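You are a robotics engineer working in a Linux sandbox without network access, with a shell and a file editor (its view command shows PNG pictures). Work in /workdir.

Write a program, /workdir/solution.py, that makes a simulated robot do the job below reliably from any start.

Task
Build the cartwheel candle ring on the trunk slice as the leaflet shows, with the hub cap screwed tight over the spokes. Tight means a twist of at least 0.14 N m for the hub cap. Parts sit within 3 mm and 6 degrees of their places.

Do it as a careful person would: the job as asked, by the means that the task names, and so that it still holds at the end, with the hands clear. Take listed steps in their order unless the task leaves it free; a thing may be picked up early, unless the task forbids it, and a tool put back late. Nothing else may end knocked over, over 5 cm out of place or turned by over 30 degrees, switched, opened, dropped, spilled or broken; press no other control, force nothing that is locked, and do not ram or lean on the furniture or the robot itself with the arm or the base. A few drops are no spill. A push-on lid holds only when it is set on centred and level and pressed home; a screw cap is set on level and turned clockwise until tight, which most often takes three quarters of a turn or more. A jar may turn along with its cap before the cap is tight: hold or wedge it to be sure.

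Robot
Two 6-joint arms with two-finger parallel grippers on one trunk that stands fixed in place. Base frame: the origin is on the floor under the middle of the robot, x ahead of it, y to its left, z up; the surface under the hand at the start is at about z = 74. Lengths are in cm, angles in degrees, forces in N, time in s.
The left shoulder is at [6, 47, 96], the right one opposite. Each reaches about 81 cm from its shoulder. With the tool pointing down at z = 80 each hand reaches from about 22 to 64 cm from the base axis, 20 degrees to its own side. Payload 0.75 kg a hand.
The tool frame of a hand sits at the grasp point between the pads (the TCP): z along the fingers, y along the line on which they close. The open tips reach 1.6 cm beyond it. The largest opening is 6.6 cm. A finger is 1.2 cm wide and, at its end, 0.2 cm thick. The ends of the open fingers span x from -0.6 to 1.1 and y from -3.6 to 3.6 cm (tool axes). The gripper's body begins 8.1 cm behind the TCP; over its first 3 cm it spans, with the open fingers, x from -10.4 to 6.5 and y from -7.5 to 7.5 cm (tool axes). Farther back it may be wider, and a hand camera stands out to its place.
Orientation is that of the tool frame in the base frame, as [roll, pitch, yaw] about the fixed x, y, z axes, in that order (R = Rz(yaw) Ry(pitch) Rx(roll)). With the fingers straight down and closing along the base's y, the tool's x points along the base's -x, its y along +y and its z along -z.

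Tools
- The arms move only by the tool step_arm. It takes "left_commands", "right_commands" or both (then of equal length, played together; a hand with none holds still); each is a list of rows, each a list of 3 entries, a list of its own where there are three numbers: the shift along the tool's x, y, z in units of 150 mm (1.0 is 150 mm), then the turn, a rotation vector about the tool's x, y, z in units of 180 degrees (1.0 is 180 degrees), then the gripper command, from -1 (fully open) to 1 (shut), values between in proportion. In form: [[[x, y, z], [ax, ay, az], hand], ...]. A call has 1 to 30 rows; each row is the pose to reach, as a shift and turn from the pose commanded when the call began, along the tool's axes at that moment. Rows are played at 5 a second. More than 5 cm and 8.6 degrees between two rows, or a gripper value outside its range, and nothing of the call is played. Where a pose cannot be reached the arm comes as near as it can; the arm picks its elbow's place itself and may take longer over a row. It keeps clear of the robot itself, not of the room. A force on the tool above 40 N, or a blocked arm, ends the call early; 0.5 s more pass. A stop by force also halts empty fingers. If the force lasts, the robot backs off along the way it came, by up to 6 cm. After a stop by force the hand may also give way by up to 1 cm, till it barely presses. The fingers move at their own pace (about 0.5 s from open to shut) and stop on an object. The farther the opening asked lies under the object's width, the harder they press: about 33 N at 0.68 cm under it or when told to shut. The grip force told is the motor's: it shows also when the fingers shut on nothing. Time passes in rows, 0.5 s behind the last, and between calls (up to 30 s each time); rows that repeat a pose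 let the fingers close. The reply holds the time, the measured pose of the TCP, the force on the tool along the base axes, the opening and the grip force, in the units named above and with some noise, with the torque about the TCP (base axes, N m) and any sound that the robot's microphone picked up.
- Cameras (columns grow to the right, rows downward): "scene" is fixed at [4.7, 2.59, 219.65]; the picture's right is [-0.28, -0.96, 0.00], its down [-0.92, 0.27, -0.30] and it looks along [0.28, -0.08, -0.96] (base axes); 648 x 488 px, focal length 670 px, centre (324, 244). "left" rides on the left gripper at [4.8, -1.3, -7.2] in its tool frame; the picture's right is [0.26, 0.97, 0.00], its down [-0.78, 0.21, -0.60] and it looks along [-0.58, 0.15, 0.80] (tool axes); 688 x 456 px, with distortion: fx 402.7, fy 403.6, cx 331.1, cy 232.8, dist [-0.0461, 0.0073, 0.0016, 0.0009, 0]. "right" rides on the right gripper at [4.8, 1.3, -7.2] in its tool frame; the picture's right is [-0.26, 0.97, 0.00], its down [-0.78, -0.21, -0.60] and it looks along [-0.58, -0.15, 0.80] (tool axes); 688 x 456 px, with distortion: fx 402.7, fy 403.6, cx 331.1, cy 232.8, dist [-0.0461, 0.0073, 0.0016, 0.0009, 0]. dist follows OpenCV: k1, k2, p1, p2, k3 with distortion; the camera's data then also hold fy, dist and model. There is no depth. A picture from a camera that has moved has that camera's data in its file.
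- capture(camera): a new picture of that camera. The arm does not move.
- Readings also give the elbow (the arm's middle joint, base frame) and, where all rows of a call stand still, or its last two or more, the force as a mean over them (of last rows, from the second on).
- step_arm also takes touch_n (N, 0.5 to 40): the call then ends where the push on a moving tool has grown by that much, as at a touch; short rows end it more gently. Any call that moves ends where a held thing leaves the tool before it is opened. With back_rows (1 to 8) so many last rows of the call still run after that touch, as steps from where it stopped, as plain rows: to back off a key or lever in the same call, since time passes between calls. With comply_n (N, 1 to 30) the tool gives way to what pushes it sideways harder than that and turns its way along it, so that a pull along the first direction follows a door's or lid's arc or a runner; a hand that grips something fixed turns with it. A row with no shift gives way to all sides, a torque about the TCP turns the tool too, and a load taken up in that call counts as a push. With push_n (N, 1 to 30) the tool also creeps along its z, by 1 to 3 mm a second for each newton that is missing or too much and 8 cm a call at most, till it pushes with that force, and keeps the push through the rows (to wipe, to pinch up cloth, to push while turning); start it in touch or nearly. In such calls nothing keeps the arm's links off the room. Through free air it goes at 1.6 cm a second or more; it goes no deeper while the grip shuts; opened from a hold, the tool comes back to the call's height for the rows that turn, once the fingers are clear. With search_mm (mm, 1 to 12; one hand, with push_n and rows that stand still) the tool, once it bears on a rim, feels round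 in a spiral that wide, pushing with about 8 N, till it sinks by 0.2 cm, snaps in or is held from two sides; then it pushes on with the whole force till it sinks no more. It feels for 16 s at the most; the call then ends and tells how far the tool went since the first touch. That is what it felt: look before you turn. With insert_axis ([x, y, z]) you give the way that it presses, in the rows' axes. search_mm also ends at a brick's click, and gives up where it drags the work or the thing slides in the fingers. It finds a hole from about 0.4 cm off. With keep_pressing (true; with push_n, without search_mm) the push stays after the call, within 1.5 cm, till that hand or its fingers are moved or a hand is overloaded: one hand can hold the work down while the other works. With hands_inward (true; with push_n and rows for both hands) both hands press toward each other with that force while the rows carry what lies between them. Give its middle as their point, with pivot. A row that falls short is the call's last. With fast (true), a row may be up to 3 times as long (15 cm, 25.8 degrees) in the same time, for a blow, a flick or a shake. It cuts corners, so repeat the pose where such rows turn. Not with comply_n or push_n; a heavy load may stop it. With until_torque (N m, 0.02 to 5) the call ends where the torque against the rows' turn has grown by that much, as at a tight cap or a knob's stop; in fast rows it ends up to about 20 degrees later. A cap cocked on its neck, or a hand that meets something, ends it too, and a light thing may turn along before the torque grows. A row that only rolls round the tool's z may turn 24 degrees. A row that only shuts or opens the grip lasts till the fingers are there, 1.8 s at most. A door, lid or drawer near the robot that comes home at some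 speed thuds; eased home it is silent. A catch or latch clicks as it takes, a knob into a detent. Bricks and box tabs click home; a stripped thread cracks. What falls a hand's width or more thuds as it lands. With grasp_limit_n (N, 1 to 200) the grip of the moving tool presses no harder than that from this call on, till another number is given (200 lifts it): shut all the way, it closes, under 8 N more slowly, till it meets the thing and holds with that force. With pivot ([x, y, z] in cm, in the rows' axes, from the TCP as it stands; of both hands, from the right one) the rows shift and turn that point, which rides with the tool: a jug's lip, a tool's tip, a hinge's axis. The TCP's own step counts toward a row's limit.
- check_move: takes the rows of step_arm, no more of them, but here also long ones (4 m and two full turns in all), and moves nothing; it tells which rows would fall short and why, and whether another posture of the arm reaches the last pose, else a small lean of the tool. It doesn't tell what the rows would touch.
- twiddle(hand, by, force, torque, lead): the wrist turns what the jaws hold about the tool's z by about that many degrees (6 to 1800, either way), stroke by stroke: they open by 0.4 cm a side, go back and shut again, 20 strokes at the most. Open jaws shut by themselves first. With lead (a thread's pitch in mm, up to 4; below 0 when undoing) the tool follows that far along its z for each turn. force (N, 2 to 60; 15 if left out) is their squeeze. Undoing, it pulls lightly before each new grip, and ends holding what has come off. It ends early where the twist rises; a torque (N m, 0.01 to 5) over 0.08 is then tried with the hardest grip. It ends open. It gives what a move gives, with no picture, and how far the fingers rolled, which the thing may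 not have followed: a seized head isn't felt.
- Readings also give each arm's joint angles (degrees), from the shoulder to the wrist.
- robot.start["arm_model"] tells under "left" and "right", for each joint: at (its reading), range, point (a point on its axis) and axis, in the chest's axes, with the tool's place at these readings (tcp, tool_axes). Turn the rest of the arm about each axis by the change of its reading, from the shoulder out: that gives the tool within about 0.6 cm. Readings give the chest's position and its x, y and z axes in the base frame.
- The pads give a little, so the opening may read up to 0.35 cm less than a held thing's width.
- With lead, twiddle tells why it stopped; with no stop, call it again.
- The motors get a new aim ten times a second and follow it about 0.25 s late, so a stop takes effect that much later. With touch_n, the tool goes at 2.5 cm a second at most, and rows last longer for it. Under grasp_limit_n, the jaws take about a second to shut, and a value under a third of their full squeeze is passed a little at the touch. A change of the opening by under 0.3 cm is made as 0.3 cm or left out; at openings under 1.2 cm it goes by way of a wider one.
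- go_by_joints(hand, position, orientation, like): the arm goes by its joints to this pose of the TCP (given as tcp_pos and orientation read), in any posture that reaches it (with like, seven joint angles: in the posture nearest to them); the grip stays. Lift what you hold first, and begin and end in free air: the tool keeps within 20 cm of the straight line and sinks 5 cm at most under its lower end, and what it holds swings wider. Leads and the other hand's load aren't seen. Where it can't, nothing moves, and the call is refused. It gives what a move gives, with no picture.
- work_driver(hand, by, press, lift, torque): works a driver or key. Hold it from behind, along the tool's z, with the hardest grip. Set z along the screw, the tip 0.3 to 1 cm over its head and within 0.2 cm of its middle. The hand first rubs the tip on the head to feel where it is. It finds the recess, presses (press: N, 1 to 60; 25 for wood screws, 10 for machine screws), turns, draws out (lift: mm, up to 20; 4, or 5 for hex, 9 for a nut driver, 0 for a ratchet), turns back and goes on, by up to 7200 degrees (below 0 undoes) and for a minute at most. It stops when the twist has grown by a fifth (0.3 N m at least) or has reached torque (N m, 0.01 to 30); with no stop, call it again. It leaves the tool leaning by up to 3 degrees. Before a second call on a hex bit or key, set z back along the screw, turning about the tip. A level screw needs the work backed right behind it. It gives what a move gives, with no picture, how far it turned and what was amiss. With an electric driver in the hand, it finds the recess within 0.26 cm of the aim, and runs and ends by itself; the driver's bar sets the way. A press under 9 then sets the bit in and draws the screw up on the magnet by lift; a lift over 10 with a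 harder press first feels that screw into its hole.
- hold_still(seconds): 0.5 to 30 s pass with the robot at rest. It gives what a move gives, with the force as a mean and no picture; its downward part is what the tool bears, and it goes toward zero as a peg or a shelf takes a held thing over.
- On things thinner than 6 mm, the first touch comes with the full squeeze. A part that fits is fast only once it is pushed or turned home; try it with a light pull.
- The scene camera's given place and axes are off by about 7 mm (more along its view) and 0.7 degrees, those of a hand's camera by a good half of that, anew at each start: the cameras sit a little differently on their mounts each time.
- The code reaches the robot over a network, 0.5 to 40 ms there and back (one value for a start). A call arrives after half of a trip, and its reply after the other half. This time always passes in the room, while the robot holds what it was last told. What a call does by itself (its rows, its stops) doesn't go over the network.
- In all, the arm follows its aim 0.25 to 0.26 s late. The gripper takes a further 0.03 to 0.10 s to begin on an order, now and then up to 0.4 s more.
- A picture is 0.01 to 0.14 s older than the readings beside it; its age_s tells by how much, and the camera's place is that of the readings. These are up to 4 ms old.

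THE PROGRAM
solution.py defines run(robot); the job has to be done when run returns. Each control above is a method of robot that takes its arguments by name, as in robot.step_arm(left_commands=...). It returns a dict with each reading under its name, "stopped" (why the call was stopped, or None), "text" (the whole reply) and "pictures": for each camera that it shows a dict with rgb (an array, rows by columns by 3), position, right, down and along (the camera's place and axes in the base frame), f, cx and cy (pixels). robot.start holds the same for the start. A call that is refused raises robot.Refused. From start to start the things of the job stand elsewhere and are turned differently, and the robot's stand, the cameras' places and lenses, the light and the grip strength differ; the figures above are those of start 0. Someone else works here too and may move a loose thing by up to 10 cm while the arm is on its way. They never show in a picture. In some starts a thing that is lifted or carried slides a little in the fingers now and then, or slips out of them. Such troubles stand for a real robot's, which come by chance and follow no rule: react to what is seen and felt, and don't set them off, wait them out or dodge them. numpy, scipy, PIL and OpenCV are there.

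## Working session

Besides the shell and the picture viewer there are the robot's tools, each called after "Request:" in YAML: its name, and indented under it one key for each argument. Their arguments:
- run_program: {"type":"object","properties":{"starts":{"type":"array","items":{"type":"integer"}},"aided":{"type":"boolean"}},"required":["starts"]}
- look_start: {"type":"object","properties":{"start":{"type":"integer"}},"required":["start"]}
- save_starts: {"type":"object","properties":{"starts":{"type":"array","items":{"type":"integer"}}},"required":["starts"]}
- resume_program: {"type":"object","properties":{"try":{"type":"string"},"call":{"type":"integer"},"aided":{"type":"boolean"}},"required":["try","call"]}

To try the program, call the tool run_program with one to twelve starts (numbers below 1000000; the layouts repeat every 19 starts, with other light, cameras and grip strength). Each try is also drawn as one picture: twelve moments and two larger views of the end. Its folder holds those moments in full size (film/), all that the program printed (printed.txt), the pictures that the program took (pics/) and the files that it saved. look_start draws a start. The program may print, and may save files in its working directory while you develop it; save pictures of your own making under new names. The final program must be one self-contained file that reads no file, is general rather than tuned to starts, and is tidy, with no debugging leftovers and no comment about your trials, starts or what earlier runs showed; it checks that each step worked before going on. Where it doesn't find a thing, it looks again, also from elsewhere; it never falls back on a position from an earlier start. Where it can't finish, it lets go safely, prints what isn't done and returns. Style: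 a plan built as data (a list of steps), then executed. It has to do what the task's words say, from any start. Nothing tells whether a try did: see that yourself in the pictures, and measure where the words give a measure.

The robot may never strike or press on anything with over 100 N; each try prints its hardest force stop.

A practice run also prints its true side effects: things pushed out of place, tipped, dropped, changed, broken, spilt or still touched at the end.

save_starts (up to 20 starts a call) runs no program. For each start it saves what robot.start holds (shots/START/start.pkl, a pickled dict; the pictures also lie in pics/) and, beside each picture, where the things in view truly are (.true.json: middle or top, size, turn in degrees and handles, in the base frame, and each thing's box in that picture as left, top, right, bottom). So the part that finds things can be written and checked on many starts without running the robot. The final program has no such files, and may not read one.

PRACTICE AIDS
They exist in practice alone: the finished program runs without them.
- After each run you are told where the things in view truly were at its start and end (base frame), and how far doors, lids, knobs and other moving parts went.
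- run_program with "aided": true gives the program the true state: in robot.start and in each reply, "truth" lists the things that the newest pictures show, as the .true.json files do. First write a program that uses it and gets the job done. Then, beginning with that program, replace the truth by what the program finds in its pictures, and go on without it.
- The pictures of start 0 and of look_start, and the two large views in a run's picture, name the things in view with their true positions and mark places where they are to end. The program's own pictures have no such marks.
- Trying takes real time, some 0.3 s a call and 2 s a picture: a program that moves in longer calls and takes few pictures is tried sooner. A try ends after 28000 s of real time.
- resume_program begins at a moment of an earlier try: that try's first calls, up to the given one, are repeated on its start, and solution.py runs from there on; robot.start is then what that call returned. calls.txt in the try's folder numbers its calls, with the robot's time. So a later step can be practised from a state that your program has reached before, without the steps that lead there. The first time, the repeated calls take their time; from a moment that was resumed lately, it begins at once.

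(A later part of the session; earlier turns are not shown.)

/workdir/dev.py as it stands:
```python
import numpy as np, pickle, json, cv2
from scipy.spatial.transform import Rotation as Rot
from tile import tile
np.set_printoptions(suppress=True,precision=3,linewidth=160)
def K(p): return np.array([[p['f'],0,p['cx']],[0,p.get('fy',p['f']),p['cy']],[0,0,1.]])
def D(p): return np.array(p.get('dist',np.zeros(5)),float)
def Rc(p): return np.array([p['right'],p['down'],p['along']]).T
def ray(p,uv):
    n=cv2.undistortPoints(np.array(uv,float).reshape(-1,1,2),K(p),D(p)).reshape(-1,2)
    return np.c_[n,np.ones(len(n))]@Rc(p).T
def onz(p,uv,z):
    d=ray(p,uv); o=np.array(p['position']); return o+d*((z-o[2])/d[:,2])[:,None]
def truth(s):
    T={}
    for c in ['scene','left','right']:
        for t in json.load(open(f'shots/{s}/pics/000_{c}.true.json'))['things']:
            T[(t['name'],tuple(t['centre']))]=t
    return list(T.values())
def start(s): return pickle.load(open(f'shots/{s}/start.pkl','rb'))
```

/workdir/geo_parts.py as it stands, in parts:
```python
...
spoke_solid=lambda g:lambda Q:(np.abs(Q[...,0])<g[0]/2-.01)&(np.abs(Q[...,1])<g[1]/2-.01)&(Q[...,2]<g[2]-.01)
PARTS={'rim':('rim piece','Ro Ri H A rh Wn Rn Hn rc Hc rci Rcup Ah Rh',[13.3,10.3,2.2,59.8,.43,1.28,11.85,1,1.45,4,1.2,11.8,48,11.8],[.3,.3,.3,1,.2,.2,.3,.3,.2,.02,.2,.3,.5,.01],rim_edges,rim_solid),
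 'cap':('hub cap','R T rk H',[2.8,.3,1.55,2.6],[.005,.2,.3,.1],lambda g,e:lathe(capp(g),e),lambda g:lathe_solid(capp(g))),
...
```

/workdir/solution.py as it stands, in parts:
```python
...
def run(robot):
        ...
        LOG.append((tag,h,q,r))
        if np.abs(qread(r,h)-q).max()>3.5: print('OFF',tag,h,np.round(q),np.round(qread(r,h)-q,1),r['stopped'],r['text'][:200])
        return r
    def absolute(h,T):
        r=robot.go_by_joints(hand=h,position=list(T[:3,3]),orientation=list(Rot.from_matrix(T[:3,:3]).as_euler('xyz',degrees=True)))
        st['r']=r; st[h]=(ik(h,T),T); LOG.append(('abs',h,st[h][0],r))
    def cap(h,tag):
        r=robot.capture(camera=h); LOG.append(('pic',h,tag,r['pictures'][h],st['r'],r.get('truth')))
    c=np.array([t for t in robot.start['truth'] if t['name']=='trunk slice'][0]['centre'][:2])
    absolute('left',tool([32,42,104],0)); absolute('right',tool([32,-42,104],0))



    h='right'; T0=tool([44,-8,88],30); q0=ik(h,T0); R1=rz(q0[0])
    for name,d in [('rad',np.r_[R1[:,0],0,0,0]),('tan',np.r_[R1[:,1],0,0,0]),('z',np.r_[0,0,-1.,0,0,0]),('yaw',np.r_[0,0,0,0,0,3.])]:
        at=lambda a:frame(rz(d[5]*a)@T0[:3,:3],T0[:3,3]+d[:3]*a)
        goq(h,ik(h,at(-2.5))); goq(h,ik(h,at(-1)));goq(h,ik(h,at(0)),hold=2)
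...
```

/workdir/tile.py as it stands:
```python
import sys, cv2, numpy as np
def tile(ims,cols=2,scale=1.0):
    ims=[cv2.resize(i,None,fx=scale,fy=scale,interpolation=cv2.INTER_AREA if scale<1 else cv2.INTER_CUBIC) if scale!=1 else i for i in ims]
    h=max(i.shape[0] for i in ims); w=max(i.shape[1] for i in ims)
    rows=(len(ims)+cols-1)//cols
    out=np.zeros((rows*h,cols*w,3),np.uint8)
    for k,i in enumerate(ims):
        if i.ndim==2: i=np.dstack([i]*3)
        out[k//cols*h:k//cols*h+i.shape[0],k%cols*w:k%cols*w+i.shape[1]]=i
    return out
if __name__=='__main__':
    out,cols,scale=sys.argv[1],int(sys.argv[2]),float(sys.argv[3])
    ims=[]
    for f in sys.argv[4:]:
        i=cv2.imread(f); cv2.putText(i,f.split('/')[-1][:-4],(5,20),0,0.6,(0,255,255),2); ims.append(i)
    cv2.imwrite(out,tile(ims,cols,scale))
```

```bash
mkdir -p /workdir/src && cd /workdir/src && cat > a_geometry.py <<'E'
"""Builds the cartwheel candle ring on the trunk slice, in the order of the leaflet.

Every part is found in the pictures of the hand cameras, by its colour, and then measured by
fitting a model of its edges. Pictures of the slice also calibrate the arms, so that a held part
can be brought over its seat to a fraction of a millimetre.

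Lengths are in cm and angles in degrees, but for the radians in twists. Poses are 4 x 4 matrices.
"""
import itertools
from collections import namedtuple

import cv2
import numpy as np
from scipy import ndimage
from scipy.spatial.transform import Rotation

inv, norm = np.linalg.inv, np.linalg.norm


class Failure(Exception):
    """A step, or one attempt at it, did not work."""


# ---------------------------------------------------------------------------- geometry

def rx(angle):
    c, s = np.cos(np.radians(angle)), np.sin(np.radians(angle))
    return np.array([[1, 0, 0], [0, c, -s], [0, s, c]])


def ry(angle):
    c, s = np.cos(np.radians(angle)), np.sin(np.radians(angle))
    return np.array([[c, 0, s], [0, 1, 0], [-s, 0, c]])


def rz(angle):
    c, s = np.cos(np.radians(angle)), np.sin(np.radians(angle))
    return np.array([[c, -s, 0], [s, c, 0], [0, 0, 1]])


def frame(axes=np.eye(3), origin=(0, 0, 0)):
    pose = np.eye(4)
    pose[:3, :3], pose[:3, 3] = axes, origin
    return pose


def shift(x=0.0, y=0.0, z=0.0):
    return frame(origin=(x, y, z))


def move(pose, points):
    return points @ pose[:3, :3].T + pose[:3, 3]


def twist(step):
    """The pose of a shift (first three numbers) and a rotation vector (last three)."""
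    return frame(Rotation.from_rotvec(step[3:]).as_matrix(), step[:3])


def untwist(pose):
    return np.r_[pose[:3, 3], Rotation.from_matrix(pose[:3, :3]).as_rotvec()]


def spread(across, up, tilt, turn):
    """The covariance of a twist that is so uncertain in x and y, in z, about x and y, about z."""
    return np.diag(np.r_[across, across, up, np.radians([tilt, tilt, turn])] ** 2)


def bearing(vector):
    return np.degrees(np.arctan2(vector[1], vector[0]))


def wrap(angle, period=360):
    return (angle + period / 2) % period - period / 2


def lean_of(pose):
    """The angle between a pose's z axis and the vertical."""
    return np.degrees(np.arccos(np.clip(pose[2, 2], -1, 1)))


def downward(yaw, tilt=0.0, lean=0.0):
    """Tool axes with the fingers down and the camera looking along yaw.

    A negative tilt points the fingers forward; lean turns them about the line of sight.
    """
    return rz(yaw) @ np.diag([-1.0, 1.0, -1.0]) @ rx(lean) @ ry(tilt)


def lattice(*axes):
    return np.array(list(itertools.product(*axes)), float)


def circle(radius, count, first=0.0, last=360.0):
    angles = np.radians(first + (last - first) * (np.arange(count) + 0.5) / count)
    return radius * np.c_[np.cos(angles), np.sin(angles)]


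E
cat > b_shapes.py <<'E'
# ---------------------------------------------------------------------------- shapes
# An edge sample is a row of a point, a tangent, and what lies on the right of the tangent.

ANY, DARKER, BRIGHTER = 0, 1, 2
PIN_CIRCLE, CUP_CIRCLE, SLOT_WIDTH, SLOT_FLOOR, WHEEL_HEIGHT = 11.83, 11.9, 1.28, 1.03, 2.25


def line(start, end, count, contrast=ANY):
    start, end = np.array(start, float), np.array(end, float)
    along = 0.08 + 0.84 * (np.arange(count)[:, None] + 0.5) / count
    tangent = np.tile((end - start) / norm(end - start), (count, 1))
    return np.c_[start + along * (end - start), tangent, np.full(count, contrast)]


def arc(radius, z, count, first=0.0, last=360.0, centre=(0, 0), contrast=ANY):
    unit = circle(1, count, first, last)
    tangent = np.c_[-unit[:, 1], unit[:, 0], np.zeros(count)] * np.sign(last - first)
    return np.c_[centre + radius * unit, np.full(count, z), tangent, np.full(count, contrast)]


def flanks(radius, bottom, top, count, eye, centre=(0, 0), contrast=ANY):
    """The two outlines of an upright cylinder as seen from the eye."""
    sight = eye[:2] - centre
    half = np.degrees(np.arccos(radius / max(norm(sight), radius)))
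    left, right = [centre + radius * rz(bearing(sight) + side * half)[:2, 0] for side in (1, -1)]
    return np.vstack([line([*left, bottom], [*left, top], count, contrast),
                      line([*right, top], [*right, bottom], count, contrast)])


def placed(pose, edges):
    return np.c_[move(pose, edges[:, :3]), edges[:, 3:6] @ pose[:3, :3].T, edges[:, 6]]


def slot_edges(mouth, end):
    """The edges of a spoke's slot, which runs along x from a round face of radius mouth."""
    y = SLOT_WIDTH / 2
    x = np.sqrt(mouth ** 2 - y ** 2)
    return np.vstack([line(start, stop, count)
                      for z, count in ((WHEEL_HEIGHT, 5), (SLOT_FLOOR, 2))
                      for start, stop in (([x, -y, z], [end, -y, z]), ([end, -y, z], [end, y, z]),
                                          ([end, y, z], [x, y, z]))])


def polar(points, centre=0.0):
    x, y, z = points[..., 0] - centre, points[..., 1], points[..., 2]
    return np.hypot(x, y), np.degrees(np.arctan2(y, x)), z


def common(*distances):
    """The signed distance, roughly, from what several solids have in common."""
    return np.maximum.reduce(np.broadcast_arrays(*distances))


def at_heights(points, *heights):
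    return np.vstack([np.c_[points, np.full(len(points), z)] for z in heights])


class Shape:
    """A rigid thing, with its origin on its underside.

    edges(eye) are its edge samples and distance(points) is negative inside it. In a picture its
    core points have its colour and its ring points show the table; turns are the yaws to try.
    """
    name = colour = core = ring = None
    height = radius = 0.0
    turns = (0,)


class Slice(Shape):
    """The trunk slice with its hub, stud and pins; its origin is the middle of its top."""
    name, colour, height, radius = 'trunk slice', 'cream', 0.0, 15.5
    thickness, hub, slot_end, stud, stud_top = 3.5, 3.385, 1.66, 0.32, 3.5
    core = at_heights(np.vstack([circle(12.5, 24), circle(7, 12)]), 0)
    ring = circle(19, 30)
    pins = [PIN_CIRCLE * rz(30 + 120 * k + side)[:2, 0] for k in range(3) for side in (-12, 12)]

    def __init__(self):
        sector = np.vstack([arc(self.hub, WHEEL_HEIGHT, 5, 14, 46), slot_edges(self.hub, self.slot_end),
                            arc(self.hub, 0, 4, 0, 60, contrast=BRIGHTER)])
        self.fixed = np.vstack([arc(15, 0, 120, contrast=DARKER), arc(self.stud, self.stud_top, 8)]
                               + [placed(frame(rz(60 * k)), sector) for k in range(6)]
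                               + [arc(0.39, 0, 8, centre=pin, contrast=BRIGHTER) for pin in self.pins]
                               + [arc(0.17, 1.71, 6, centre=pin) for pin in self.pins])

    def edges(self, eye):
        return np.vstack([self.fixed, flanks(self.stud, 2.45, 3.3, 3, eye)]
                         + [flanks(0.39, 0.1, 0.9, 3, eye, pin, BRIGHTER) for pin in self.pins])

    def distance(self, points):
        r, angle, z = polar(points)
        to_slot, to_pin = np.radians(wrap(angle, 60)), np.radians(abs(wrap(angle - 30, 120)) - 12)
        slot = common(abs(r * np.sin(to_slot)) - SLOT_WIDTH / 2, self.slot_end - r * np.cos(to_slot),
                      SLOT_FLOOR - z)
        pin = np.hypot(r * np.cos(to_pin) - PIN_CIRCLE, r * np.sin(to_pin))
        return np.minimum.reduce([common(r - self.radius, z), common(r - self.hub, z - WHEEL_HEIGHT, -slot),
                                  common(r - self.stud, z - self.stud_top),
                                  common(pin - np.interp(z, [1, 1.71], [0.39, 0.17]), z - 1.71)])


class Rim(Shape):
    """A third of the rim; its origin is under its candle cup and its x points outward."""
    name, colour, height, radius = 'rim piece', 'brown', WHEEL_HEIGHT, 12.7
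    outer, inner, half, notch_end, cup, bore, cup_top = 13.465, 10.3, 59.3, 11.92, 1.485, 1.21, 4.02
    turns = range(0, 360, 5)
    core = at_heights(np.vstack([circle(r, 5, side * 12, side * 57) for r in (11, 12.7) for side in (1, -1)])
                      - [CUP_CIRCLE, 0], 0.3, 2)
    ring = np.vstack([circle(14.5, 12, -62, 62), circle(9.3, 10, -62, 62), circle(11.9, 2, -130, 130)]) \
        - [CUP_CIRCLE, 0]

    def __init__(self):
        top, outer, inner, half = WHEEL_HEIGHT, self.outer, self.inner, self.half
        end = np.vstack([line([inner, 0, top], [outer, 0, top], 8), line([inner, 0, 0], [outer, 0, 0], 5)]
                        + [line([r, 0, 0], [r, 0, top], 4) for r in (inner, outer)])
        edges = [arc(outer, top, 50, -half, half), arc(outer, 0, 30, -half, half),
                 arc(inner, 0, 30, -half, half), arc(inner, top, 16, -26, 26)]
        for side in (1, -1):
            edges += [arc(inner, top, 8, side * 34, side * half), placed(frame(rz(side * half)), end),
                      placed(frame(rz(side * 30)), slot_edges(inner, self.notch_end)),
                      arc(0.42, top, 12, centre=PIN_CIRCLE * rz(side * 48)[:2, 0])]
        self.fixed = np.vstack([placed(shift(-CUP_CIRCLE), np.vstack(edges)), arc(self.cup, top, 16),
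                                arc(self.cup, self.cup_top, 24), arc(self.bore, self.cup_top, 16)])

    def edges(self, eye):
        return np.vstack([self.fixed, flanks(self.cup, WHEEL_HEIGHT, self.cup_top, 4, eye)])

    def distance(self, points):
        r, angle, z = polar(points, -CUP_CIRCLE)
        to_notch, to_cup = np.radians(abs(angle) - 30), polar(points)[0]
        notch = common(abs(r * np.sin(to_notch)) - SLOT_WIDTH / 2, r * np.cos(to_notch) - self.notch_end,
                       SLOT_FLOOR - z)
        body = common(r - self.outer, self.inner - r, r * np.radians(abs(angle) - self.half),
                      z - WHEEL_HEIGHT, -z, -notch)
        return np.minimum(body, common(to_cup - self.cup, self.bore - to_cup, z - self.cup_top, -z))


class Spoke(Shape):
    """A square bar along x with bevelled edges."""
    name, colour, height, radius = 'spoke', 'orange', 1.2, 5.1
    length, width, bevel = 10.1, 1.2, 0.045
    turns = range(0, 180, 5)
    core = at_heights(lattice(np.linspace(-4.5, 4.5, 9), [0]), 0.2, 1)
    ring = np.vstack([lattice(np.linspace(-4.5, 4.5, 5), [-1.3, 1.3]), lattice([-5.8, 5.8], [-0.3, 0.3])])

    def __init__(self):
        x, y = self.length / 2 - self.bevel, self.width / 2 - self.bevel
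        levels = self.bevel, self.height - self.bevel
        self.fixed = np.vstack([line([-x, b, z], [x, b, z], 30) for b in (-y, y) for z in levels]
                               + [line([a, -y, z], [a, y, z], 6) for a in (-x, x) for z in levels]
                               + [line([a, b, levels[0]], [a, b, levels[1]], 3) for a in (-x, x) for b in (-y, y)])

    def edges(self, eye):
        return self.fixed

    def distance(self, points):
        half = np.array([self.length, self.width, self.height]) / 2 - self.bevel
        return (abs(points - [0, 0, self.height / 2]) - half).max(-1)


class Turned(Shape):
    """A stack of cylinders about z, each given as (radius, bottom, top)."""
    stack = ()

    def edges(self, eye):
        return np.vstack([edges for radius, bottom, top in self.stack
                          for edges in (arc(radius, bottom, 20), arc(radius, top, 20),
                                        flanks(radius, bottom, top, int(2 + 2 * (top - bottom)), eye))])

    def distance(self, points):
        r, _, z = polar(points)
        return np.minimum.reduce([common(r - radius, bottom - z, z - top) for radius, bottom, top in self.stack])


class Cap(Turned):
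    name, colour, height, radius = 'hub cap', 'grey', 2.2, 2.8
    stack = (2.8, 0, 0.45), (1.6, 0.45, 2.2)
    core = at_heights(np.vstack([circle(2.2, 12), circle(1, 4)]), 0.3)
    ring = circle(3.6, 16)


class Candle(Turned):
    name, colour, height, radius = 'candle', 'red', 7.2, 1.1
    stack = (1.1, 0, 6.6),
    core = at_heights(circle(0.5, 4), 0.3, 2.2, 4.2, 6.2)
    ring = circle(1.9, 12)


class Leaflet(Shape):
    """The folded card; its x points from its printed face to its back."""
    name, colour, height, radius = 'leaflet', 'cream', 0.0, 23.0
    depth, width, ridge = 9.65, 21.0, 26.5
    turns = range(-24, 25, 3)
    core = np.array([[9.65 * (z / 26.5 - 1), y, z] for z in (0.8, 2.2) for y in np.linspace(-20, 20, 13)])
    ring = np.vstack([lattice([-11], np.linspace(-20, 20, 9)), lattice([-9, -8], [-23, 23])])

    def distance(self, points):
        x, y, z = np.moveaxis(points, -1, 0)
        face = (abs(x) * self.ridge + (z - self.ridge) * self.depth) / np.hypot(self.ridge, self.depth)
        return common(face, abs(y) - self.width, z - self.ridge)


class Fingers(Shape):
    """The two fingers at an opening, in the tool frame."""

    def __init__(self, opening):
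        self.sides = [frame(np.diag([1, side, 1]), (0, side * opening / 2, 0)) for side in (1, -1)]

    def edges(self, eye):
        one = np.vstack([line([0.75, 0.162, 1.6], [1.422, 1.744, -1.9], 20),
                         line([-0.25, 0, 1.6], [-2.434, 0.6, -4.4], 30), line([0.7, 0, 1.6], [-0.2, 0, 1.6], 8)])
        return np.vstack([placed(side, one) for side in self.sides])

    def distance(self, points):
        return np.ones(points.shape[:-1])

    def hulls(self):
        """Convex pieces that cover the fingers in the hand's own picture."""
        blade = np.array([[0.75, 0, 1.6], [0.75, 0.16, 1.6], [-0.25, 0, 1.6], [-0.25, 0.16, 1.6],
                          [1.75, 0.5, -3.6], [1.75, 2.5, -3.6], [-3.5, 0.9, -7.4], [-3.5, 2.6, -7.4],
                          [1.75, 0.9, -7.4], [1.75, 2.6, -7.4]])
        knuckle = np.array([[1.6 + x, y, z - 4.6] for x, z in circle(1.2, 8) for y in (0.6, 2.6)])
        return [move(side, piece) for side in self.sides for piece in (blade, knuckle)]

    def balls(self):
        """Balls (x, y, z, radius) that stand for the whole gripper in tests for room."""
        finger = [[x, 0.1 + 0.27 * back, 1.5 - back, 0.1 + 0.18 * back]
                  for back in (0, 0.4, 0.9, 1.5, 2.2, 3, 4, 5.2, 6.5, 8)
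                  for x in np.linspace(-0.15 - 0.18 * back, 0.65 + 0.02 * back, 3)]
        fingers = [np.c_[move(side, np.array(finger)[:, :3]), np.array(finger)[:, 3]] for side in self.sides]
        return np.vstack(fingers + [GRIPPER_BODY])


GRIPPER_BODY = np.vstack([lattice(np.linspace(-9.2, 5.3, 9), np.linspace(-6.3, 6.3, 8), [-9.3], [1.3]),
                          lattice([-7.4, -2, 3.5], [-4.5, 0, 4.5], [-12], [3]),
                          lattice([5.8], [-2, 0, 2], [-8.3], [2]), lattice([0], [0], [-16, -20], [5])])


class Wheel(Shape):
    """The slice with the parts that sit on it, as (shape, pose on the slice)."""
    radius = Slice.radius

    def __init__(self, seated):
        self.pieces = [(SLICE, np.eye(4))] + list(seated)

    def edges(self, eye):
        return np.vstack([placed(pose, shape.edges(move(inv(pose), eye))) for shape, pose in self.pieces])

    def distance(self, points):
        return distance_from(self.pieces, points, 1.5)


def distance_from(pieces, points, far):
    """The signed distance of points from the nearest of some (shape, pose), up to far."""
    nearest = np.full(points.shape[:-1], float(far))
    for shape, pose in pieces:
        local = move(inv(pose), points)
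        near = np.hypot(local[..., 0], local[..., 1]) < shape.radius + far
        if near.any():
            nearest[near] = np.minimum(nearest[near], shape.distance(local[near]))
    return nearest


SLICE, RIM, SPOKE, CAP, CANDLE, LEAFLET = Slice(), Rim(), Spoke(), Cap(), Candle(), Leaflet()


E
cat > c_vision.py <<'E'
# ---------------------------------------------------------------------------- pictures

CELL = 0.4
BENCH = np.stack(np.meshgrid(np.arange(10, 104, CELL), np.arange(-84, 68, CELL), indexing='ij'), -1)
SIGHT_STEPS = np.cumsum(np.linspace(0.05, 0.6, 26))

Fit = namedtuple('Fit', 'pose information score support')


class View:
    """A hand camera's picture, with the arm's joint readings and its fingers masked out."""

    def __init__(self, picture, joints):
        self.joints = joints
        self.focal = np.array([picture['f'], picture.get('fy', picture['f'])])
        self.centre = np.array([picture['cx'], picture['cy']])
        self.distortion = np.array(picture.get('dist', np.zeros(5)), float)
        self.image = cv2.GaussianBlur(np.asarray(picture['rgb'], np.float32), (0, 0), 0.8)
        self.size = np.array(self.image.shape[1::-1])
        self.slopes = [cv2.Sobel(self.image, -1, *order, scale=1 / 8) for order in ((1, 0), (0, 1))]
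        self.level = cv2.GaussianBlur(self.image.mean(2), (0, 0), 4) + 0.15 * np.percentile(self.image[::4, ::4], 90)
        self.open = np.ones(self.image.shape[:2], np.uint8)
        self.colours = {}

    def project(self, points):
        x, y = np.moveaxis(points[..., :2] / np.maximum(points[..., 2:], 0.3), -1, 0)
        k1, k2, p1, p2, k3 = self.distortion
        r = np.minimum(x * x + y * y, 3)
        gain = 1 + r * (k1 + r * (k2 + r * k3))
        return self.centre + self.focal * np.stack([x * gain + 2 * p1 * x * y + p2 * (r + 2 * x * x),
                                                    y * gain + 2 * p2 * x * y + p1 * (r + 2 * y * y)], -1)

    def mask(self, hulls, margin):
        """Leaves out what convex pieces, given in the camera's frame, cover."""
        for hull in hulls:
            points = np.vstack([hull + part * (np.roll(hull, k, 0) - hull)
                                for k in range(1, len(hull)) for part in (0, 0.25, 0.5)])
            pixels = np.clip(self.project(points[points[:, 2] > 0.8]), -3000, 3000).astype(np.int32)
            cv2.fillConvexPoly(self.open, cv2.convexHull(pixels), 0)
        self.open = cv2.erode(self.open, np.ones((2 * margin + 1, 2 * margin + 1), np.uint8))

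    def sample(self, image, points):
        """An image's values where a 2-d array of points shows, and zero outside the picture."""
        return cv2.remap(image, self.project(points).astype(np.float32), None, cv2.INTER_LINEAR)

    # Finding by colour

    def classify(self):
        """Sorts the pixels by their colour as compared with the table's green."""
        logs = np.log(self.image + 6)
        red, blue, light = logs[..., 0] - logs[..., 1], logs[..., 2] - logs[..., 1], logs.mean(2)
        green = (red < -0.06) & (red + blue < -0.15) & (self.open > 0)
        if green.sum() > 2000:
            red, blue, light = [channel - np.median(channel[green]) for channel in (red, blue, light)]
        else:
            red, blue, light = red + 0.22, blue + 0.2, light - 4.4
        classes = {'table': (red < 0.15) & (blue < 0.15) & (light < 0.6),
                   'cream': (red > 0.2) & (red < 0.6) & (blue > -0.25) & (light > 0.1),
                   'orange': (red > 0.35) & (red < 0.9) & (blue < -0.1) & (light > -0.1),
                   'brown': (red > 0.35) & (red < 1.15) & (light < 0.7),
                   'red': (red > 0.9) & (blue > -0.05),
                   'grey': (red < 0.45) & (blue > 0.15) & (light < 0.3),
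                   'seen': True}
        self.colours = {name: np.float32(pixels & (self.open > 0)) for name, pixels in classes.items()}

    def bench(self, colour, camera, z):
        """How far each cell of the bench shows a colour, at the height z."""
        if not self.colours:
            self.classify()
        cells = np.dstack([BENCH, np.full(BENCH.shape[:2], z)])
        return self.sample(self.colours[colour], move(inv(camera), cells))

    def search(self, shape, camera, floor, least=0.65):
        """The places, as (score, pose), where a shape seems to stand on the height floor."""
        heights, layer = np.unique(shape.core[:, 2], return_inverse=True)
        colour = np.array([self.bench(shape.colour, camera, floor + z) for z in heights])
        table = np.maximum(*[self.bench('table', camera, floor + z) for z in (0, shape.height)])
        seen = self.bench('seen', camera, floor)
        best = np.zeros(seen.shape), np.zeros(seen.shape)
        for turn in shape.turns:
            core, ring = [np.rint(points[:, :2] @ rz(turn)[:2, :2].T / CELL).astype(int)
                          for points in (shape.core, shape.ring)]
            probes = [shifted(colour[layer[k]], core[k]) for k in range(0, len(core), len(core) // 5)]
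            cells = np.argwhere(sum(probes) > 0.55 * len(probes))
            inside, around = [tuple(np.clip(cells[:, None] + offsets, 0, np.array(seen.shape) - 1).T)
                              for offsets in (core, ring)]
            filled = colour[(layer[:, None], *inside)].mean(0) / np.maximum(seen[inside].mean(0), 0.75)
            framed = table[around].mean(0) / np.maximum(seen[around].mean(0), 0.6)
            score = np.minimum(filled, 1) * np.sqrt(np.minimum(framed, 1))
            better = score > best[0][tuple(cells.T)]
            best[0][tuple(cells[better].T)], best[1][tuple(cells[better].T)] = score[better], turn
        peaks = (best[0] > least) & (best[0] >= ndimage.maximum_filter(best[0], 9))
        found = []
        for cell in sorted(map(tuple, np.argwhere(peaks)), key=lambda cell: -best[0][cell]):
            if all(norm(BENCH[cell] - pose[:2, 3]) > 2 for _, pose in found):
                found.append((best[0][cell], frame(rz(best[1][cell]), [*BENCH[cell], floor])))
        return found

    # Measuring by edges

    def linearise(self, pose, edges):
        """Pixels and normals of edge samples, and how a twist of the shape moves them across."""
        points = move(pose, edges[:, :3])
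        pixels = self.project(points)
        tangents = (self.project(points + 0.02 * edges[:, 3:6] @ pose[:3, :3].T) - pixels) / 0.02
        lengths = norm(tangents, axis=1) + 1e-9
        normals = np.c_[-tangents[:, 1], tangents[:, 0]] / lengths[:, None]
        shifts = np.stack([((self.project(points + 0.02 * axis) - pixels) * normals).sum(1) / 0.02
                           for axis in pose[:3, :3].T], 1)
        usable = (lengths * points[:, 2] > 0.25 * self.focal[0]) & (points[:, 2] > 2)
        return pixels, normals, np.c_[shifts, np.cross(edges[:, :3], shifts)], usable

    def visible_edges(self, shape, pose, others):
        """The edge samples that neither the shape itself, the fingers nor the others hide."""
        eye = inv(pose)[:3, 3]
        edges = shape.edges(eye)
        pixels, _, _, usable = self.linearise(pose, edges)
        usable &= (pixels > 4).all(1) & (pixels < self.size - 5).all(1)
        usable[usable] = self.open[tuple(pixels[usable].astype(int).T[::-1])] > 0
        edges = edges[usable]
        sight = eye - edges[:, :3]
        sight = edges[:, None, :3] + (sight / norm(sight, axis=1)[:, None])[:, None] * SIGHT_STEPS[:, None]
        clear = (shape.distance(sight) > -0.012) & (distance_from(others, move(pose, sight), 1) > 0.12)
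        return edges[clear.all(1)]

    def profile(self, pixels, normals, contrast, reach):
        """Along each normal: the picture's slope, and how much it looks like the edge (0 to 1)."""
        spots = (pixels[:, None] + normals[:, None] * np.arange(-reach, reach + 1)[:, None]).astype(np.float32)
        dx, dy, level = [cv2.remap(image, spots, None, cv2.INTER_LINEAR) for image in (*self.slopes, self.level)]
        nx, ny = normals.T[..., None, None]
        across, along = dx * nx + dy * ny, dx * ny - dy * nx
        slope, rising = norm(across, axis=2), across.sum(2) > 0
        wrong = np.where(rising, contrast[:, None] == DARKER, contrast[:, None] == BRIGHTER)
        strength = np.maximum(slope - 1.5 * norm(along, axis=2), 0) * ~wrong / np.maximum(level, 1)
        return slope, strength ** 2 / (strength ** 2 + 0.01)

    def match(self, pixels, normals, contrast, reach):
        """How far off, in pixels, the likeliest edge lies from each sample, and its weight."""
        slope, likeness = self.profile(pixels, normals, contrast, reach + 1)
        offsets, rows = np.arange(-reach, reach + 1), np.arange(len(pixels))
        likeness = likeness[:, 1:-1] * (slope[:, 1:-1] >= slope[:, :-2]) * (slope[:, 1:-1] > slope[:, 2:])
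        peak = (likeness * np.exp(-0.5 * (offsets / reach) ** 2)).argmax(1)
        before, at, after = [slope[rows, peak + k] for k in range(3)]
        fraction = 0.5 * (before - after) / np.minimum(before - 2 * at + after, -1e-6)
        return offsets[peak] + np.clip(fraction, -0.5, 0.5), likeness[rows, peak]

    def coarse_step(self, edges, pose, offset, prior, scope):
        """The twist that lays most samples on edges, found by narrowing down random trials."""
        pixels, normals, jacobian, _ = self.linearise(pose, edges)
        reach = int(np.clip(3 * np.sqrt(((jacobian @ scope) * jacobian).sum(1).max()), 4, 70))
        likeness = np.pad(self.profile(pixels, normals, edges[:, 6], reach)[1], ((0, 0), (1, 1)))
        random, step = np.random.default_rng(0), np.zeros(6)
        for _ in range(6):
            blur = max(0.2 * np.sqrt(((jacobian @ scope) * jacobian).sum(1).mean()), 0.7)
            blurred = ndimage.gaussian_filter1d(ndimage.maximum_filter1d(likeness, 2 * int(blur) + 1), blur)
            trials = step + random.standard_normal((1000, 6)) @ np.linalg.cholesky(scope).T
            columns = np.clip(np.rint(trials @ jacobian.T).astype(int) + reach + 1, 0, 2 * reach + 2)
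            scores = blurred[np.arange(len(edges)), columns].sum(1)
            scores -= (((trials + offset) @ prior) * (trials + offset)).sum(1)
            best = trials[np.argsort(-scores)[:40]]
            step, scope = best[:10].mean(0), np.cov(best.T) + 0.08 * scope
        return step

    def fit(self, shape, guess, scope, others=()):
        """Fits a shape's pose in the camera's frame, from a guess with the covariance scope."""
        pose, prior = guess, inv(scope)
        for narrowing in (1, 6, None):
            edges = self.visible_edges(shape, pose, others)
            if len(edges) < 8:
                return Fit(guess, np.zeros((6, 6)), 0.0, 0.0)
            if narrowing:
                few = edges[::1 + len(edges) // 300]
                pose = pose @ twist(self.coarse_step(few, pose, untwist(inv(guess) @ pose), prior, scope / narrowing))
        for reach in (5, 3, 2, 2):
            pixels, normals, jacobian, _ = self.linearise(pose, edges)
            gaps, likeness = self.match(pixels, normals, edges[:, 6], reach)
            offset, step = untwist(inv(guess) @ pose), np.zeros(6)
            for _ in range(6):
                weights = likeness / (1 + ((gaps - jacobian @ step) / (0.4 * reach)) ** 2) ** 2
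                information = jacobian.T @ (jacobian * weights[:, None])
                step = np.linalg.solve(information + prior, jacobian.T @ (weights * gaps) - prior @ offset)
            pose = pose @ twist(step)
        return Fit(pose, information, weights.mean(), weights.sum())


def shifted(cells, offset):
    """A map of the bench in which each cell holds the value of the cell at an offset from it."""
    return np.roll(cells, -offset, (0, 1))


E
cat > d_arm.py <<'E'
# ---------------------------------------------------------------------------- arms

OPEN, UPPER_ARM, FOREARM, HAND_LENGTH = 6.6, np.array([6.0, 0.0, 30.0]), 30.0, 20.0
LONGEST_STRETCH = 60.1


class Arm:
    """One arm: its kinematics and the joint angles that it was last told, which rows build on."""

    def __init__(self, robot, side):
        self.robot, self.side = robot, side
        self.outward = 1 if side == 'left' else -1
        self.shoulder = np.array([6.0, 47.0 * self.outward, 96.0])
        self.limits = np.delete(robot.start['arm_model'][side]['range'], 2, 0).T
        # How far the joints stay from their aim after moving up (first row) and down (second row).
        self.lag = np.array([[-0.13, 0.25, -0.2, -0.2, -0.35, -0.2], [0.13, 2.1, 0.8, 0.2, 0.4, 0.2]])
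        self.read(robot.start)
        self.aim, self.opening = self.joints, OPEN
        picture = robot.start['pictures'][side]
        axes = Rotation.from_matrix(np.array([picture[axis] for axis in ('right', 'down', 'along')]).T)
        self.mount = inv(self.forward(self.joints)) @ frame(axes.as_matrix(), picture['position'])
        self.fingers = inv(self.mount)

    def forward(self, joints):
        waist, shoulder, elbow, forearm, wrist, roll = joints
        lower = rz(waist) @ ry(shoulder + elbow)
        axes = lower @ rz(forearm) @ ry(wrist) @ rz(roll)
        return frame(axes, self.shoulder + rz(waist) @ ry(shoulder) @ UPPER_ARM
                     + FOREARM * lower[:, 2] + HAND_LENGTH * axes[:, 2])

    def inverse(self, pose, longest=LONGEST_STRETCH):
        """The joint angles for a tool pose; where it is too far, those that reach toward it."""
        wrist = pose[:3, 3] - HAND_LENGTH * pose[:3, 2] - self.shoulder
        span, upper = np.clip(norm(wrist), 5, longest), norm(UPPER_ARM)
        crank = np.degrees(np.arctan2(UPPER_ARM[0], UPPER_ARM[2]))
        bend = np.degrees(np.arccos((span ** 2 - upper ** 2 - FOREARM ** 2) / (2 * upper * FOREARM)))
        rise = np.degrees(np.arccos((span ** 2 + upper ** 2 - FOREARM ** 2) / (2 * upper * span)))
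        waist, elbow = bearing(wrist), bend + crank
        shoulder = bearing([wrist[2], norm(wrist[:2])]) - rise - crank
        hand = (rz(waist) @ ry(shoulder + elbow)).T @ pose[:3, :3]
        return np.array([waist, shoulder, elbow, bearing(hand[:2, 2]), lean_of(hand),
                         bearing([-hand[2, 0], hand[2, 1]])])

    def slack(self, joints):
        """How many degrees the joints are from their limits and from the stretched wrist and elbow."""
        return min((joints - self.limits[0]).min(), (self.limits[1] - joints).min(),
                   (joints[2] - 26) / 2, (joints[4] - 20) / 2, (80 - abs(joints[3])) / 2)

    def read(self, reply):
        self.reply = reply
        axes = Rotation.from_euler('xyz', reply[self.side + '_orientation'], degrees=True).as_matrix()
        self.joints = self.inverse(frame(axes, reply[self.side + '_tcp_pos']), 60.59)
        self.width = reply[self.side + '_gripper_width']

    def jump(self, joints):
        """Goes to joint angles by an absolute move, after which the aim is known for sure."""
        pose = self.forward(joints)
        angles = Rotation.from_matrix(pose[:3, :3]).as_euler('xyz', degrees=True)
        self.read(self.robot.go_by_joints(hand=self.side, position=pose[:3, 3].tolist(), orientation=angles.tolist()))
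        self.aim = joints

    def play(self, aims, **options):
        """Plays joint aims as rows; tells whether all of them ran."""
        for first in range(0, len(aims), 30):
            start, rows = inv(self.forward(self.aim)), []
            for aim in aims[first:first + 30]:
                step = untwist(start @ self.forward(aim))
                rows.append([(step[:3] / 15).tolist(), (step[3:] / np.pi).tolist(), 1 - 2 * self.opening / OPEN])
            self.read(self.robot.step_arm(**{self.side + '_commands': rows}, **options))
            self.aim = self.joints if self.reply['stopped'] else aim
            if self.reply['stopped']:
                return False
        return True

    def rows_between(self, start, end, pace):
        """Joint aims along a straight line, with at most pace cm and 8 degrees between them."""
        count = 1
        while True:
            aims = np.linspace(start, end, count + 1)
            poses = [self.forward(aim) for aim in aims]
            steps = np.array([untwist(inv(a) @ b) for a, b in zip(poses, poses[1:])])
            excess = max(norm(steps[:, :3], axis=1).max() / pace, np.degrees(norm(steps[:, 3:], axis=1)).max() / 8)
            if excess <= 1:
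                return list(aims[1:])
            count = int(count * excess) + 1

    def aim_for(self, goal, start):
        """The aim under which the joints, coming from start against their friction, rest at goal."""
        rising = np.clip(0.5 + (goal - start) / 0.12, 0, 1)
        return goal - rising * self.lag[0] - (1 - rising) * self.lag[1]

    def go(self, route, pace=4.0, **options):
        """Moves through a list of joint angles and learns how the joints lag at its end."""
        aims, start, last = [], self.joints, self.aim
        for goal in route:
            aim, travel = self.aim_for(goal, start), goal - start
            aims += self.rows_between(last, aim, pace)
            start, last = goal, aim
        if not self.play(aims + [last], **options):
            return False
        for joint in np.flatnonzero(abs(travel) > 0.5):
            lag = self.lag[int(travel[joint] < 0)]
            lag[joint] += 0.4 * np.clip(self.joints[joint] - last[joint] - lag[joint], -0.4, 0.4)
        return True

    def grip(self, opening, rows=3, **options):
        self.opening = opening
        return self.play([self.aim] * rows, **options)

    def snap(self, margin=6):
        view = View(self.robot.capture(camera=self.side)['pictures'][self.side], self.joints)
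        if margin:
            view.mask([move(self.fingers, hull) for hull in Fingers(self.width).hulls()], margin)
        return view


class Calibration:
    """A Kalman filter over the errors of both arms and the place of the slice.

    An arm has six joint offsets and three twists: of its base, of its camera on the hand, and a
    small drift that fades as the arm moves. The last four numbers are x, y, z and yaw of the slice.
    """
    BLOCKS = {'left': 0, 'right': 24}
    JOINTS = np.diag([0.8, 0.6, 0.8, 2.0, 2.5, 2.0]) ** 2
    BASE, MOUNT, DRIFT = spread(0.35, 0.15, 0.15, 0.1), spread(0.4, 0.4, 0.35, 0.35), spread(0.04, 0.04, 0.08, 0.08)

    def __init__(self):
        self.state = np.r_[np.zeros(48), 0, 0, 77.5, 0]
        self.covariance = np.diag(np.r_[np.tile(np.r_[tuple(np.diag(part) for part in (
            self.JOINTS, self.BASE, self.MOUNT, self.DRIFT))], 2), 0, 0, 0.5, 0])
        self.last = {}

    def errors(self, arm, state):
        joints, base, mount, drift = state[self.BLOCKS[arm.side]:][:24].reshape(4, 6)
        return joints, shift(*arm.shoulder) @ twist(base) @ shift(*-arm.shoulder), arm.mount @ twist(mount + drift)

    def camera(self, arm, joints, state=None):
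        offsets, base, mount = self.errors(arm, self.state if state is None else state)
        return base @ arm.forward(joints + offsets) @ mount

    def hand(self, arm, joints):
        """Where the tool frame truly is at these joint readings."""
        return self.camera(arm, joints) @ arm.fingers

    def solver(self, arm):
        """A function that gives the joint readings at which the tool truly has a pose."""
        offsets, base, mount = self.errors(arm, self.state)
        before, after = inv(base), inv(mount @ arm.fingers)
        return lambda pose: arm.inverse(before @ pose @ after) - offsets

    def wheel(self, state=None):
        x, y, z, yaw = (self.state if state is None else state)[48:]
        return frame(rz(yaw), (x, y, z))

    def unsettle(self, across, turn, pose=None):
        """Allows for the slice having moved, to about the pose if one is given."""
        if pose is not None:
            self.state[[48, 49, 51]] = *pose[:2, 3], bearing(pose[:, 0])
        self.covariance[[48, 49, 51], [48, 49, 51]] += across ** 2, across ** 2, turn ** 2

    def linearise(self, arm, joints, state):
        """The slice's pose in the camera's frame, and its twist for a change of the state."""
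        def seen(state):
            return inv(self.camera(arm, joints, state)) @ self.wheel(state)
        pose, jacobian = seen(state), np.zeros((6, len(state)))
        for k in np.r_[self.BLOCKS[arm.side] + np.arange(24), 48:52]:
            jacobian[:, k] = untwist(inv(pose) @ seen(state + 1e-4 * (np.arange(len(state)) == k))) / 1e-4
        return pose, jacobian

    def predict(self, arm, joints):
        """Where a picture at these joint readings should show the slice, with the covariance."""
        drift = self.BLOCKS[arm.side] + np.arange(18, 24)
        kept = np.ones(len(self.state))
        kept[drift] = np.exp(-0.03 - norm(joints - self.last.get(arm.side, joints)) / 25)
        self.last[arm.side] = joints
        self.state *= kept
        self.covariance *= np.outer(kept, kept)
        self.covariance[np.ix_(drift, drift)] += (1 - kept[drift] ** 2) * self.DRIFT
        pose, jacobian = self.linearise(arm, joints, self.state)
        return pose, jacobian @ self.covariance @ jacobian.T

    def update(self, arm, joints, fit):
        """Takes in a fit of the slice; where it is far from what was expected, the slice has moved."""
        information, state = fit.information / 4, self.state
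        for round_ in range(4):
            pose, jacobian = self.linearise(arm, joints, state)
            gap = untwist(inv(pose) @ fit.pose) + jacobian @ (state - self.state)
            weight = np.linalg.solve(information @ jacobian @ self.covariance @ jacobian.T + np.eye(6), information)
            if round_ == 0 and gap @ weight @ gap > 30:
                self.unsettle(0.2 + norm(gap[:2]), 0.5 + np.degrees(abs(gap[5])))
                continue
            gain = self.covariance @ jacobian.T @ weight
            state = self.state + gain @ gap
        self.state = state
        self.covariance -= gain @ jacobian @ self.covariance
        self.covariance = (self.covariance + self.covariance.T) / 2


E
cd /workdir && cat > build.py <<'E'
import glob,sys
code=''.join(open(f).read() for f in sorted(glob.glob('/workdir/src/[a-z]_*.py'))).rstrip()+'\n'
open('/workdir/prog.py','w').write(code)
if len(sys.argv)>1 and sys.argv[1]=='final': open('/workdir/solution.py','w').write(code)
elif len(sys.argv)>1:
    open('/workdir/solution.py','w').write("import sys\nsys.path.insert(0,'/workdir')\nimport devrun\ndef run(robot):\n    devrun.run(robot,%r)\n"%(sys.argv[1:],))
E
python3 build.py && cat > tmp/t.py <<'E'
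import sys,time; sys.path.insert(0,'.')
from dev import *
import prog as P
from prog import *
class R: pass
for s in(0,2,7):
    r=R(); r.start=start(s); A={h:Arm(r,h) for h in('left','right')}; C=Calibration(); first=True; out=[]
    t=[t for t in truth(s) if t['name']=='trunk slice'][0]
    C.unsettle(2,5,frame(rz(t['yaw']),t['centre']))
    t0=time.time()
    for e in pickle.load(open(f'runs/004_start{s}/log.pkl','rb')):
        if e[0]=='pic' and e[2]=='view':
            a=A[e[1]]; a.read(e[4]); v=View(e[3],a.joints); v.mask([move(a.fingers,h) for h in Fingers(a.width).hulls()],25)
            T,S=C.predict(a,a.joints); f=v.fit(Wheel([]),T,2*S+spread(.05,.05,.1,.2)); d=untwist(inv(T)@f.pose)
            C.update(a,a.joints,f); out.append('%.2f/%.2f/%.2f'%(f.score,norm(d[:3]),np.degrees(norm(d[3:]))))
    print(s,time.time()-t0,' '.join(out)); print(C.state[:6],C.state[24:30],C.state[48:],t['centre'],t['yaw'])
E
python3 tmp/t.py
```

```text
0 2.4928946495056152 0.55/2.32/4.11 0.61/0.23/0.23 0.57/0.56/0.31 0.61/0.06/0.16 0.59/0.07/0.16 0.61/0.03/0.06 0.60/0.02/0.10 0.58/0.05/0.11 0.63/0.02/0.06 0.55/0.05/0.10 0.61/0.02/0.08 0.62/0.01/0.08 0.63/0.06/0.08 0.57/0.03/0.12 0.59/0.04/0.08 0.70/0.10/0.10 0.66/0.03/0.06 0.60/0.02/0.05 0.61/0.03/0.04 0.57/0.03/0.04 0.64/0.04/0.03 0.65/0.04/0.10 0.72/0.56/1.63 0.67/0.66/0.71 0.65/0.09/0.10 0.72/0.06/0.15 0.67/0.03/0.03 0.70/0.05/0.06 0.71/0.03/0.04 0.68/0.04/0.03 0.71/0.03/0.03 0.65/0.03/0.04 0.70/0.05/0.05 0.71/0.03/0.03 0.75/0.04/0.10 0.70/0.02/0.02 0.69/0.01/0.01 0.67/0.02/0.04 0.68/0.02/0.04 0.65/0.02/0.07 0.69/0.03/0.05 0.68/0.03/0.03 0.70/0.03/0.01 0.69/0.04/0.08
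[ 0.041 -0.12  -0.151 -1.473 -3.109 -1.33 ] [-0.953 -0.235  0.467  1.167 -0.515 -0.002] [44.453 -5.778 77.309  0.904] [44.0, -5.4, 77.5] 1.0
2 2.4876315593719482 0.66/1.00/1.91 0.71/0.16/0.24 0.71/0.28/0.61 0.59/0.08/0.28 0.76/0.02/0.10 0.71/0.03/0.11 0.69/0.07/0.07 0.69/0.02/0.09 0.66/0.02/0.07 0.71/0.05/0.10 0.68/0.06/0.13 0.70/0.05/0.05 0.67/0.04/0.06 0.70/0.04/0.04 0.77/0.02/0.06 0.65/0.05/0.05 0.71/0.04/0.06 0.64/0.05/0.06 0.69/0.02/0.04 0.70/0.02/0.09 0.70/0.06/0.11 0.71/0.01/0.07 0.74/0.26/2.31 0.69/0.05/0.11 0.73/0.30/0.20 0.70/0.37/0.17 0.70/0.03/0.05 0.67/0.05/0.06 0.66/0.06/0.14 0.70/0.05/0.04 0.66/0.04/0.04 0.69/0.03/0.11 0.71/0.04/0.03 0.72/0.02/0.07 0.71/0.05/0.08 0.67/0.04/0.05 0.68/0.01/0.07 0.68/0.04/0.07 0.69/0.02/0.04 0.74/0.02/0.03 0.71/0.03/0.06 0.67/0.03/0.04 0.74/0.04/0.04 0.64/0.05/0.04
[ 0.779 -0.037 -0.128 -1.011  1.731  1.22 ] [ 0.955  0.018 -0.331 -1.334 -1.497  0.622] [ 37.999   6.544  77.455 178.801] [38.0, 6.3, 77.5] 178.0
7 2.4724338054656982 0.67/0.50/1.17 0.70/0.45/0.37 0.68/0.12/0.31 0.65/0.13/0.10 0.67/0.04/0.05 0.68/0.10/0.12 0.65/0.05/0.12 0.68/0.01/0.07 0.65/0.07/0.09 0.67/0.05/0.10 0.68/0.04/0.02 0.70/0.03/0.08 0.67/0.02/0.05 0.67/0.03/0.06 0.67/0.11/0.12 0.69/0.07/0.09 0.68/0.02/0.07 0.71/0.04/0.05 0.68/0.05/0.08 0.66/0.02/0.12 0.69/0.04/0.06 0.69/0.02/0.07 0.65/1.13/1.62 0.66/0.15/0.73 0.65/0.09/0.10 0.66/0.11/0.06 0.69/0.07/0.03 0.70/0.02/0.09 0.68/0.01/0.04 0.67/0.02/0.05 0.64/0.04/0.09 0.67/0.05/0.11 0.68/0.03/0.07 0.69/0.02/0.04 0.65/0.02/0.09 0.68/0.04/0.06 0.63/0.01/0.04 0.66/0.04/0.04 0.68/0.01/0.06 0.66/0.04/0.06 0.65/0.02/0.06 0.66/0.03/0.08 0.65/0.04/0.04 0.66/0.02/0.08
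[ 0.911 -0.149  0.849 -1.5   -0.555 -0.042] [ 0.12   0.022 -0.277  0.303 -1.209 -1.469] [ 42.183  -6.551  77.323 -15.872] [41.9, -6.7, 77.5] -16.0
```

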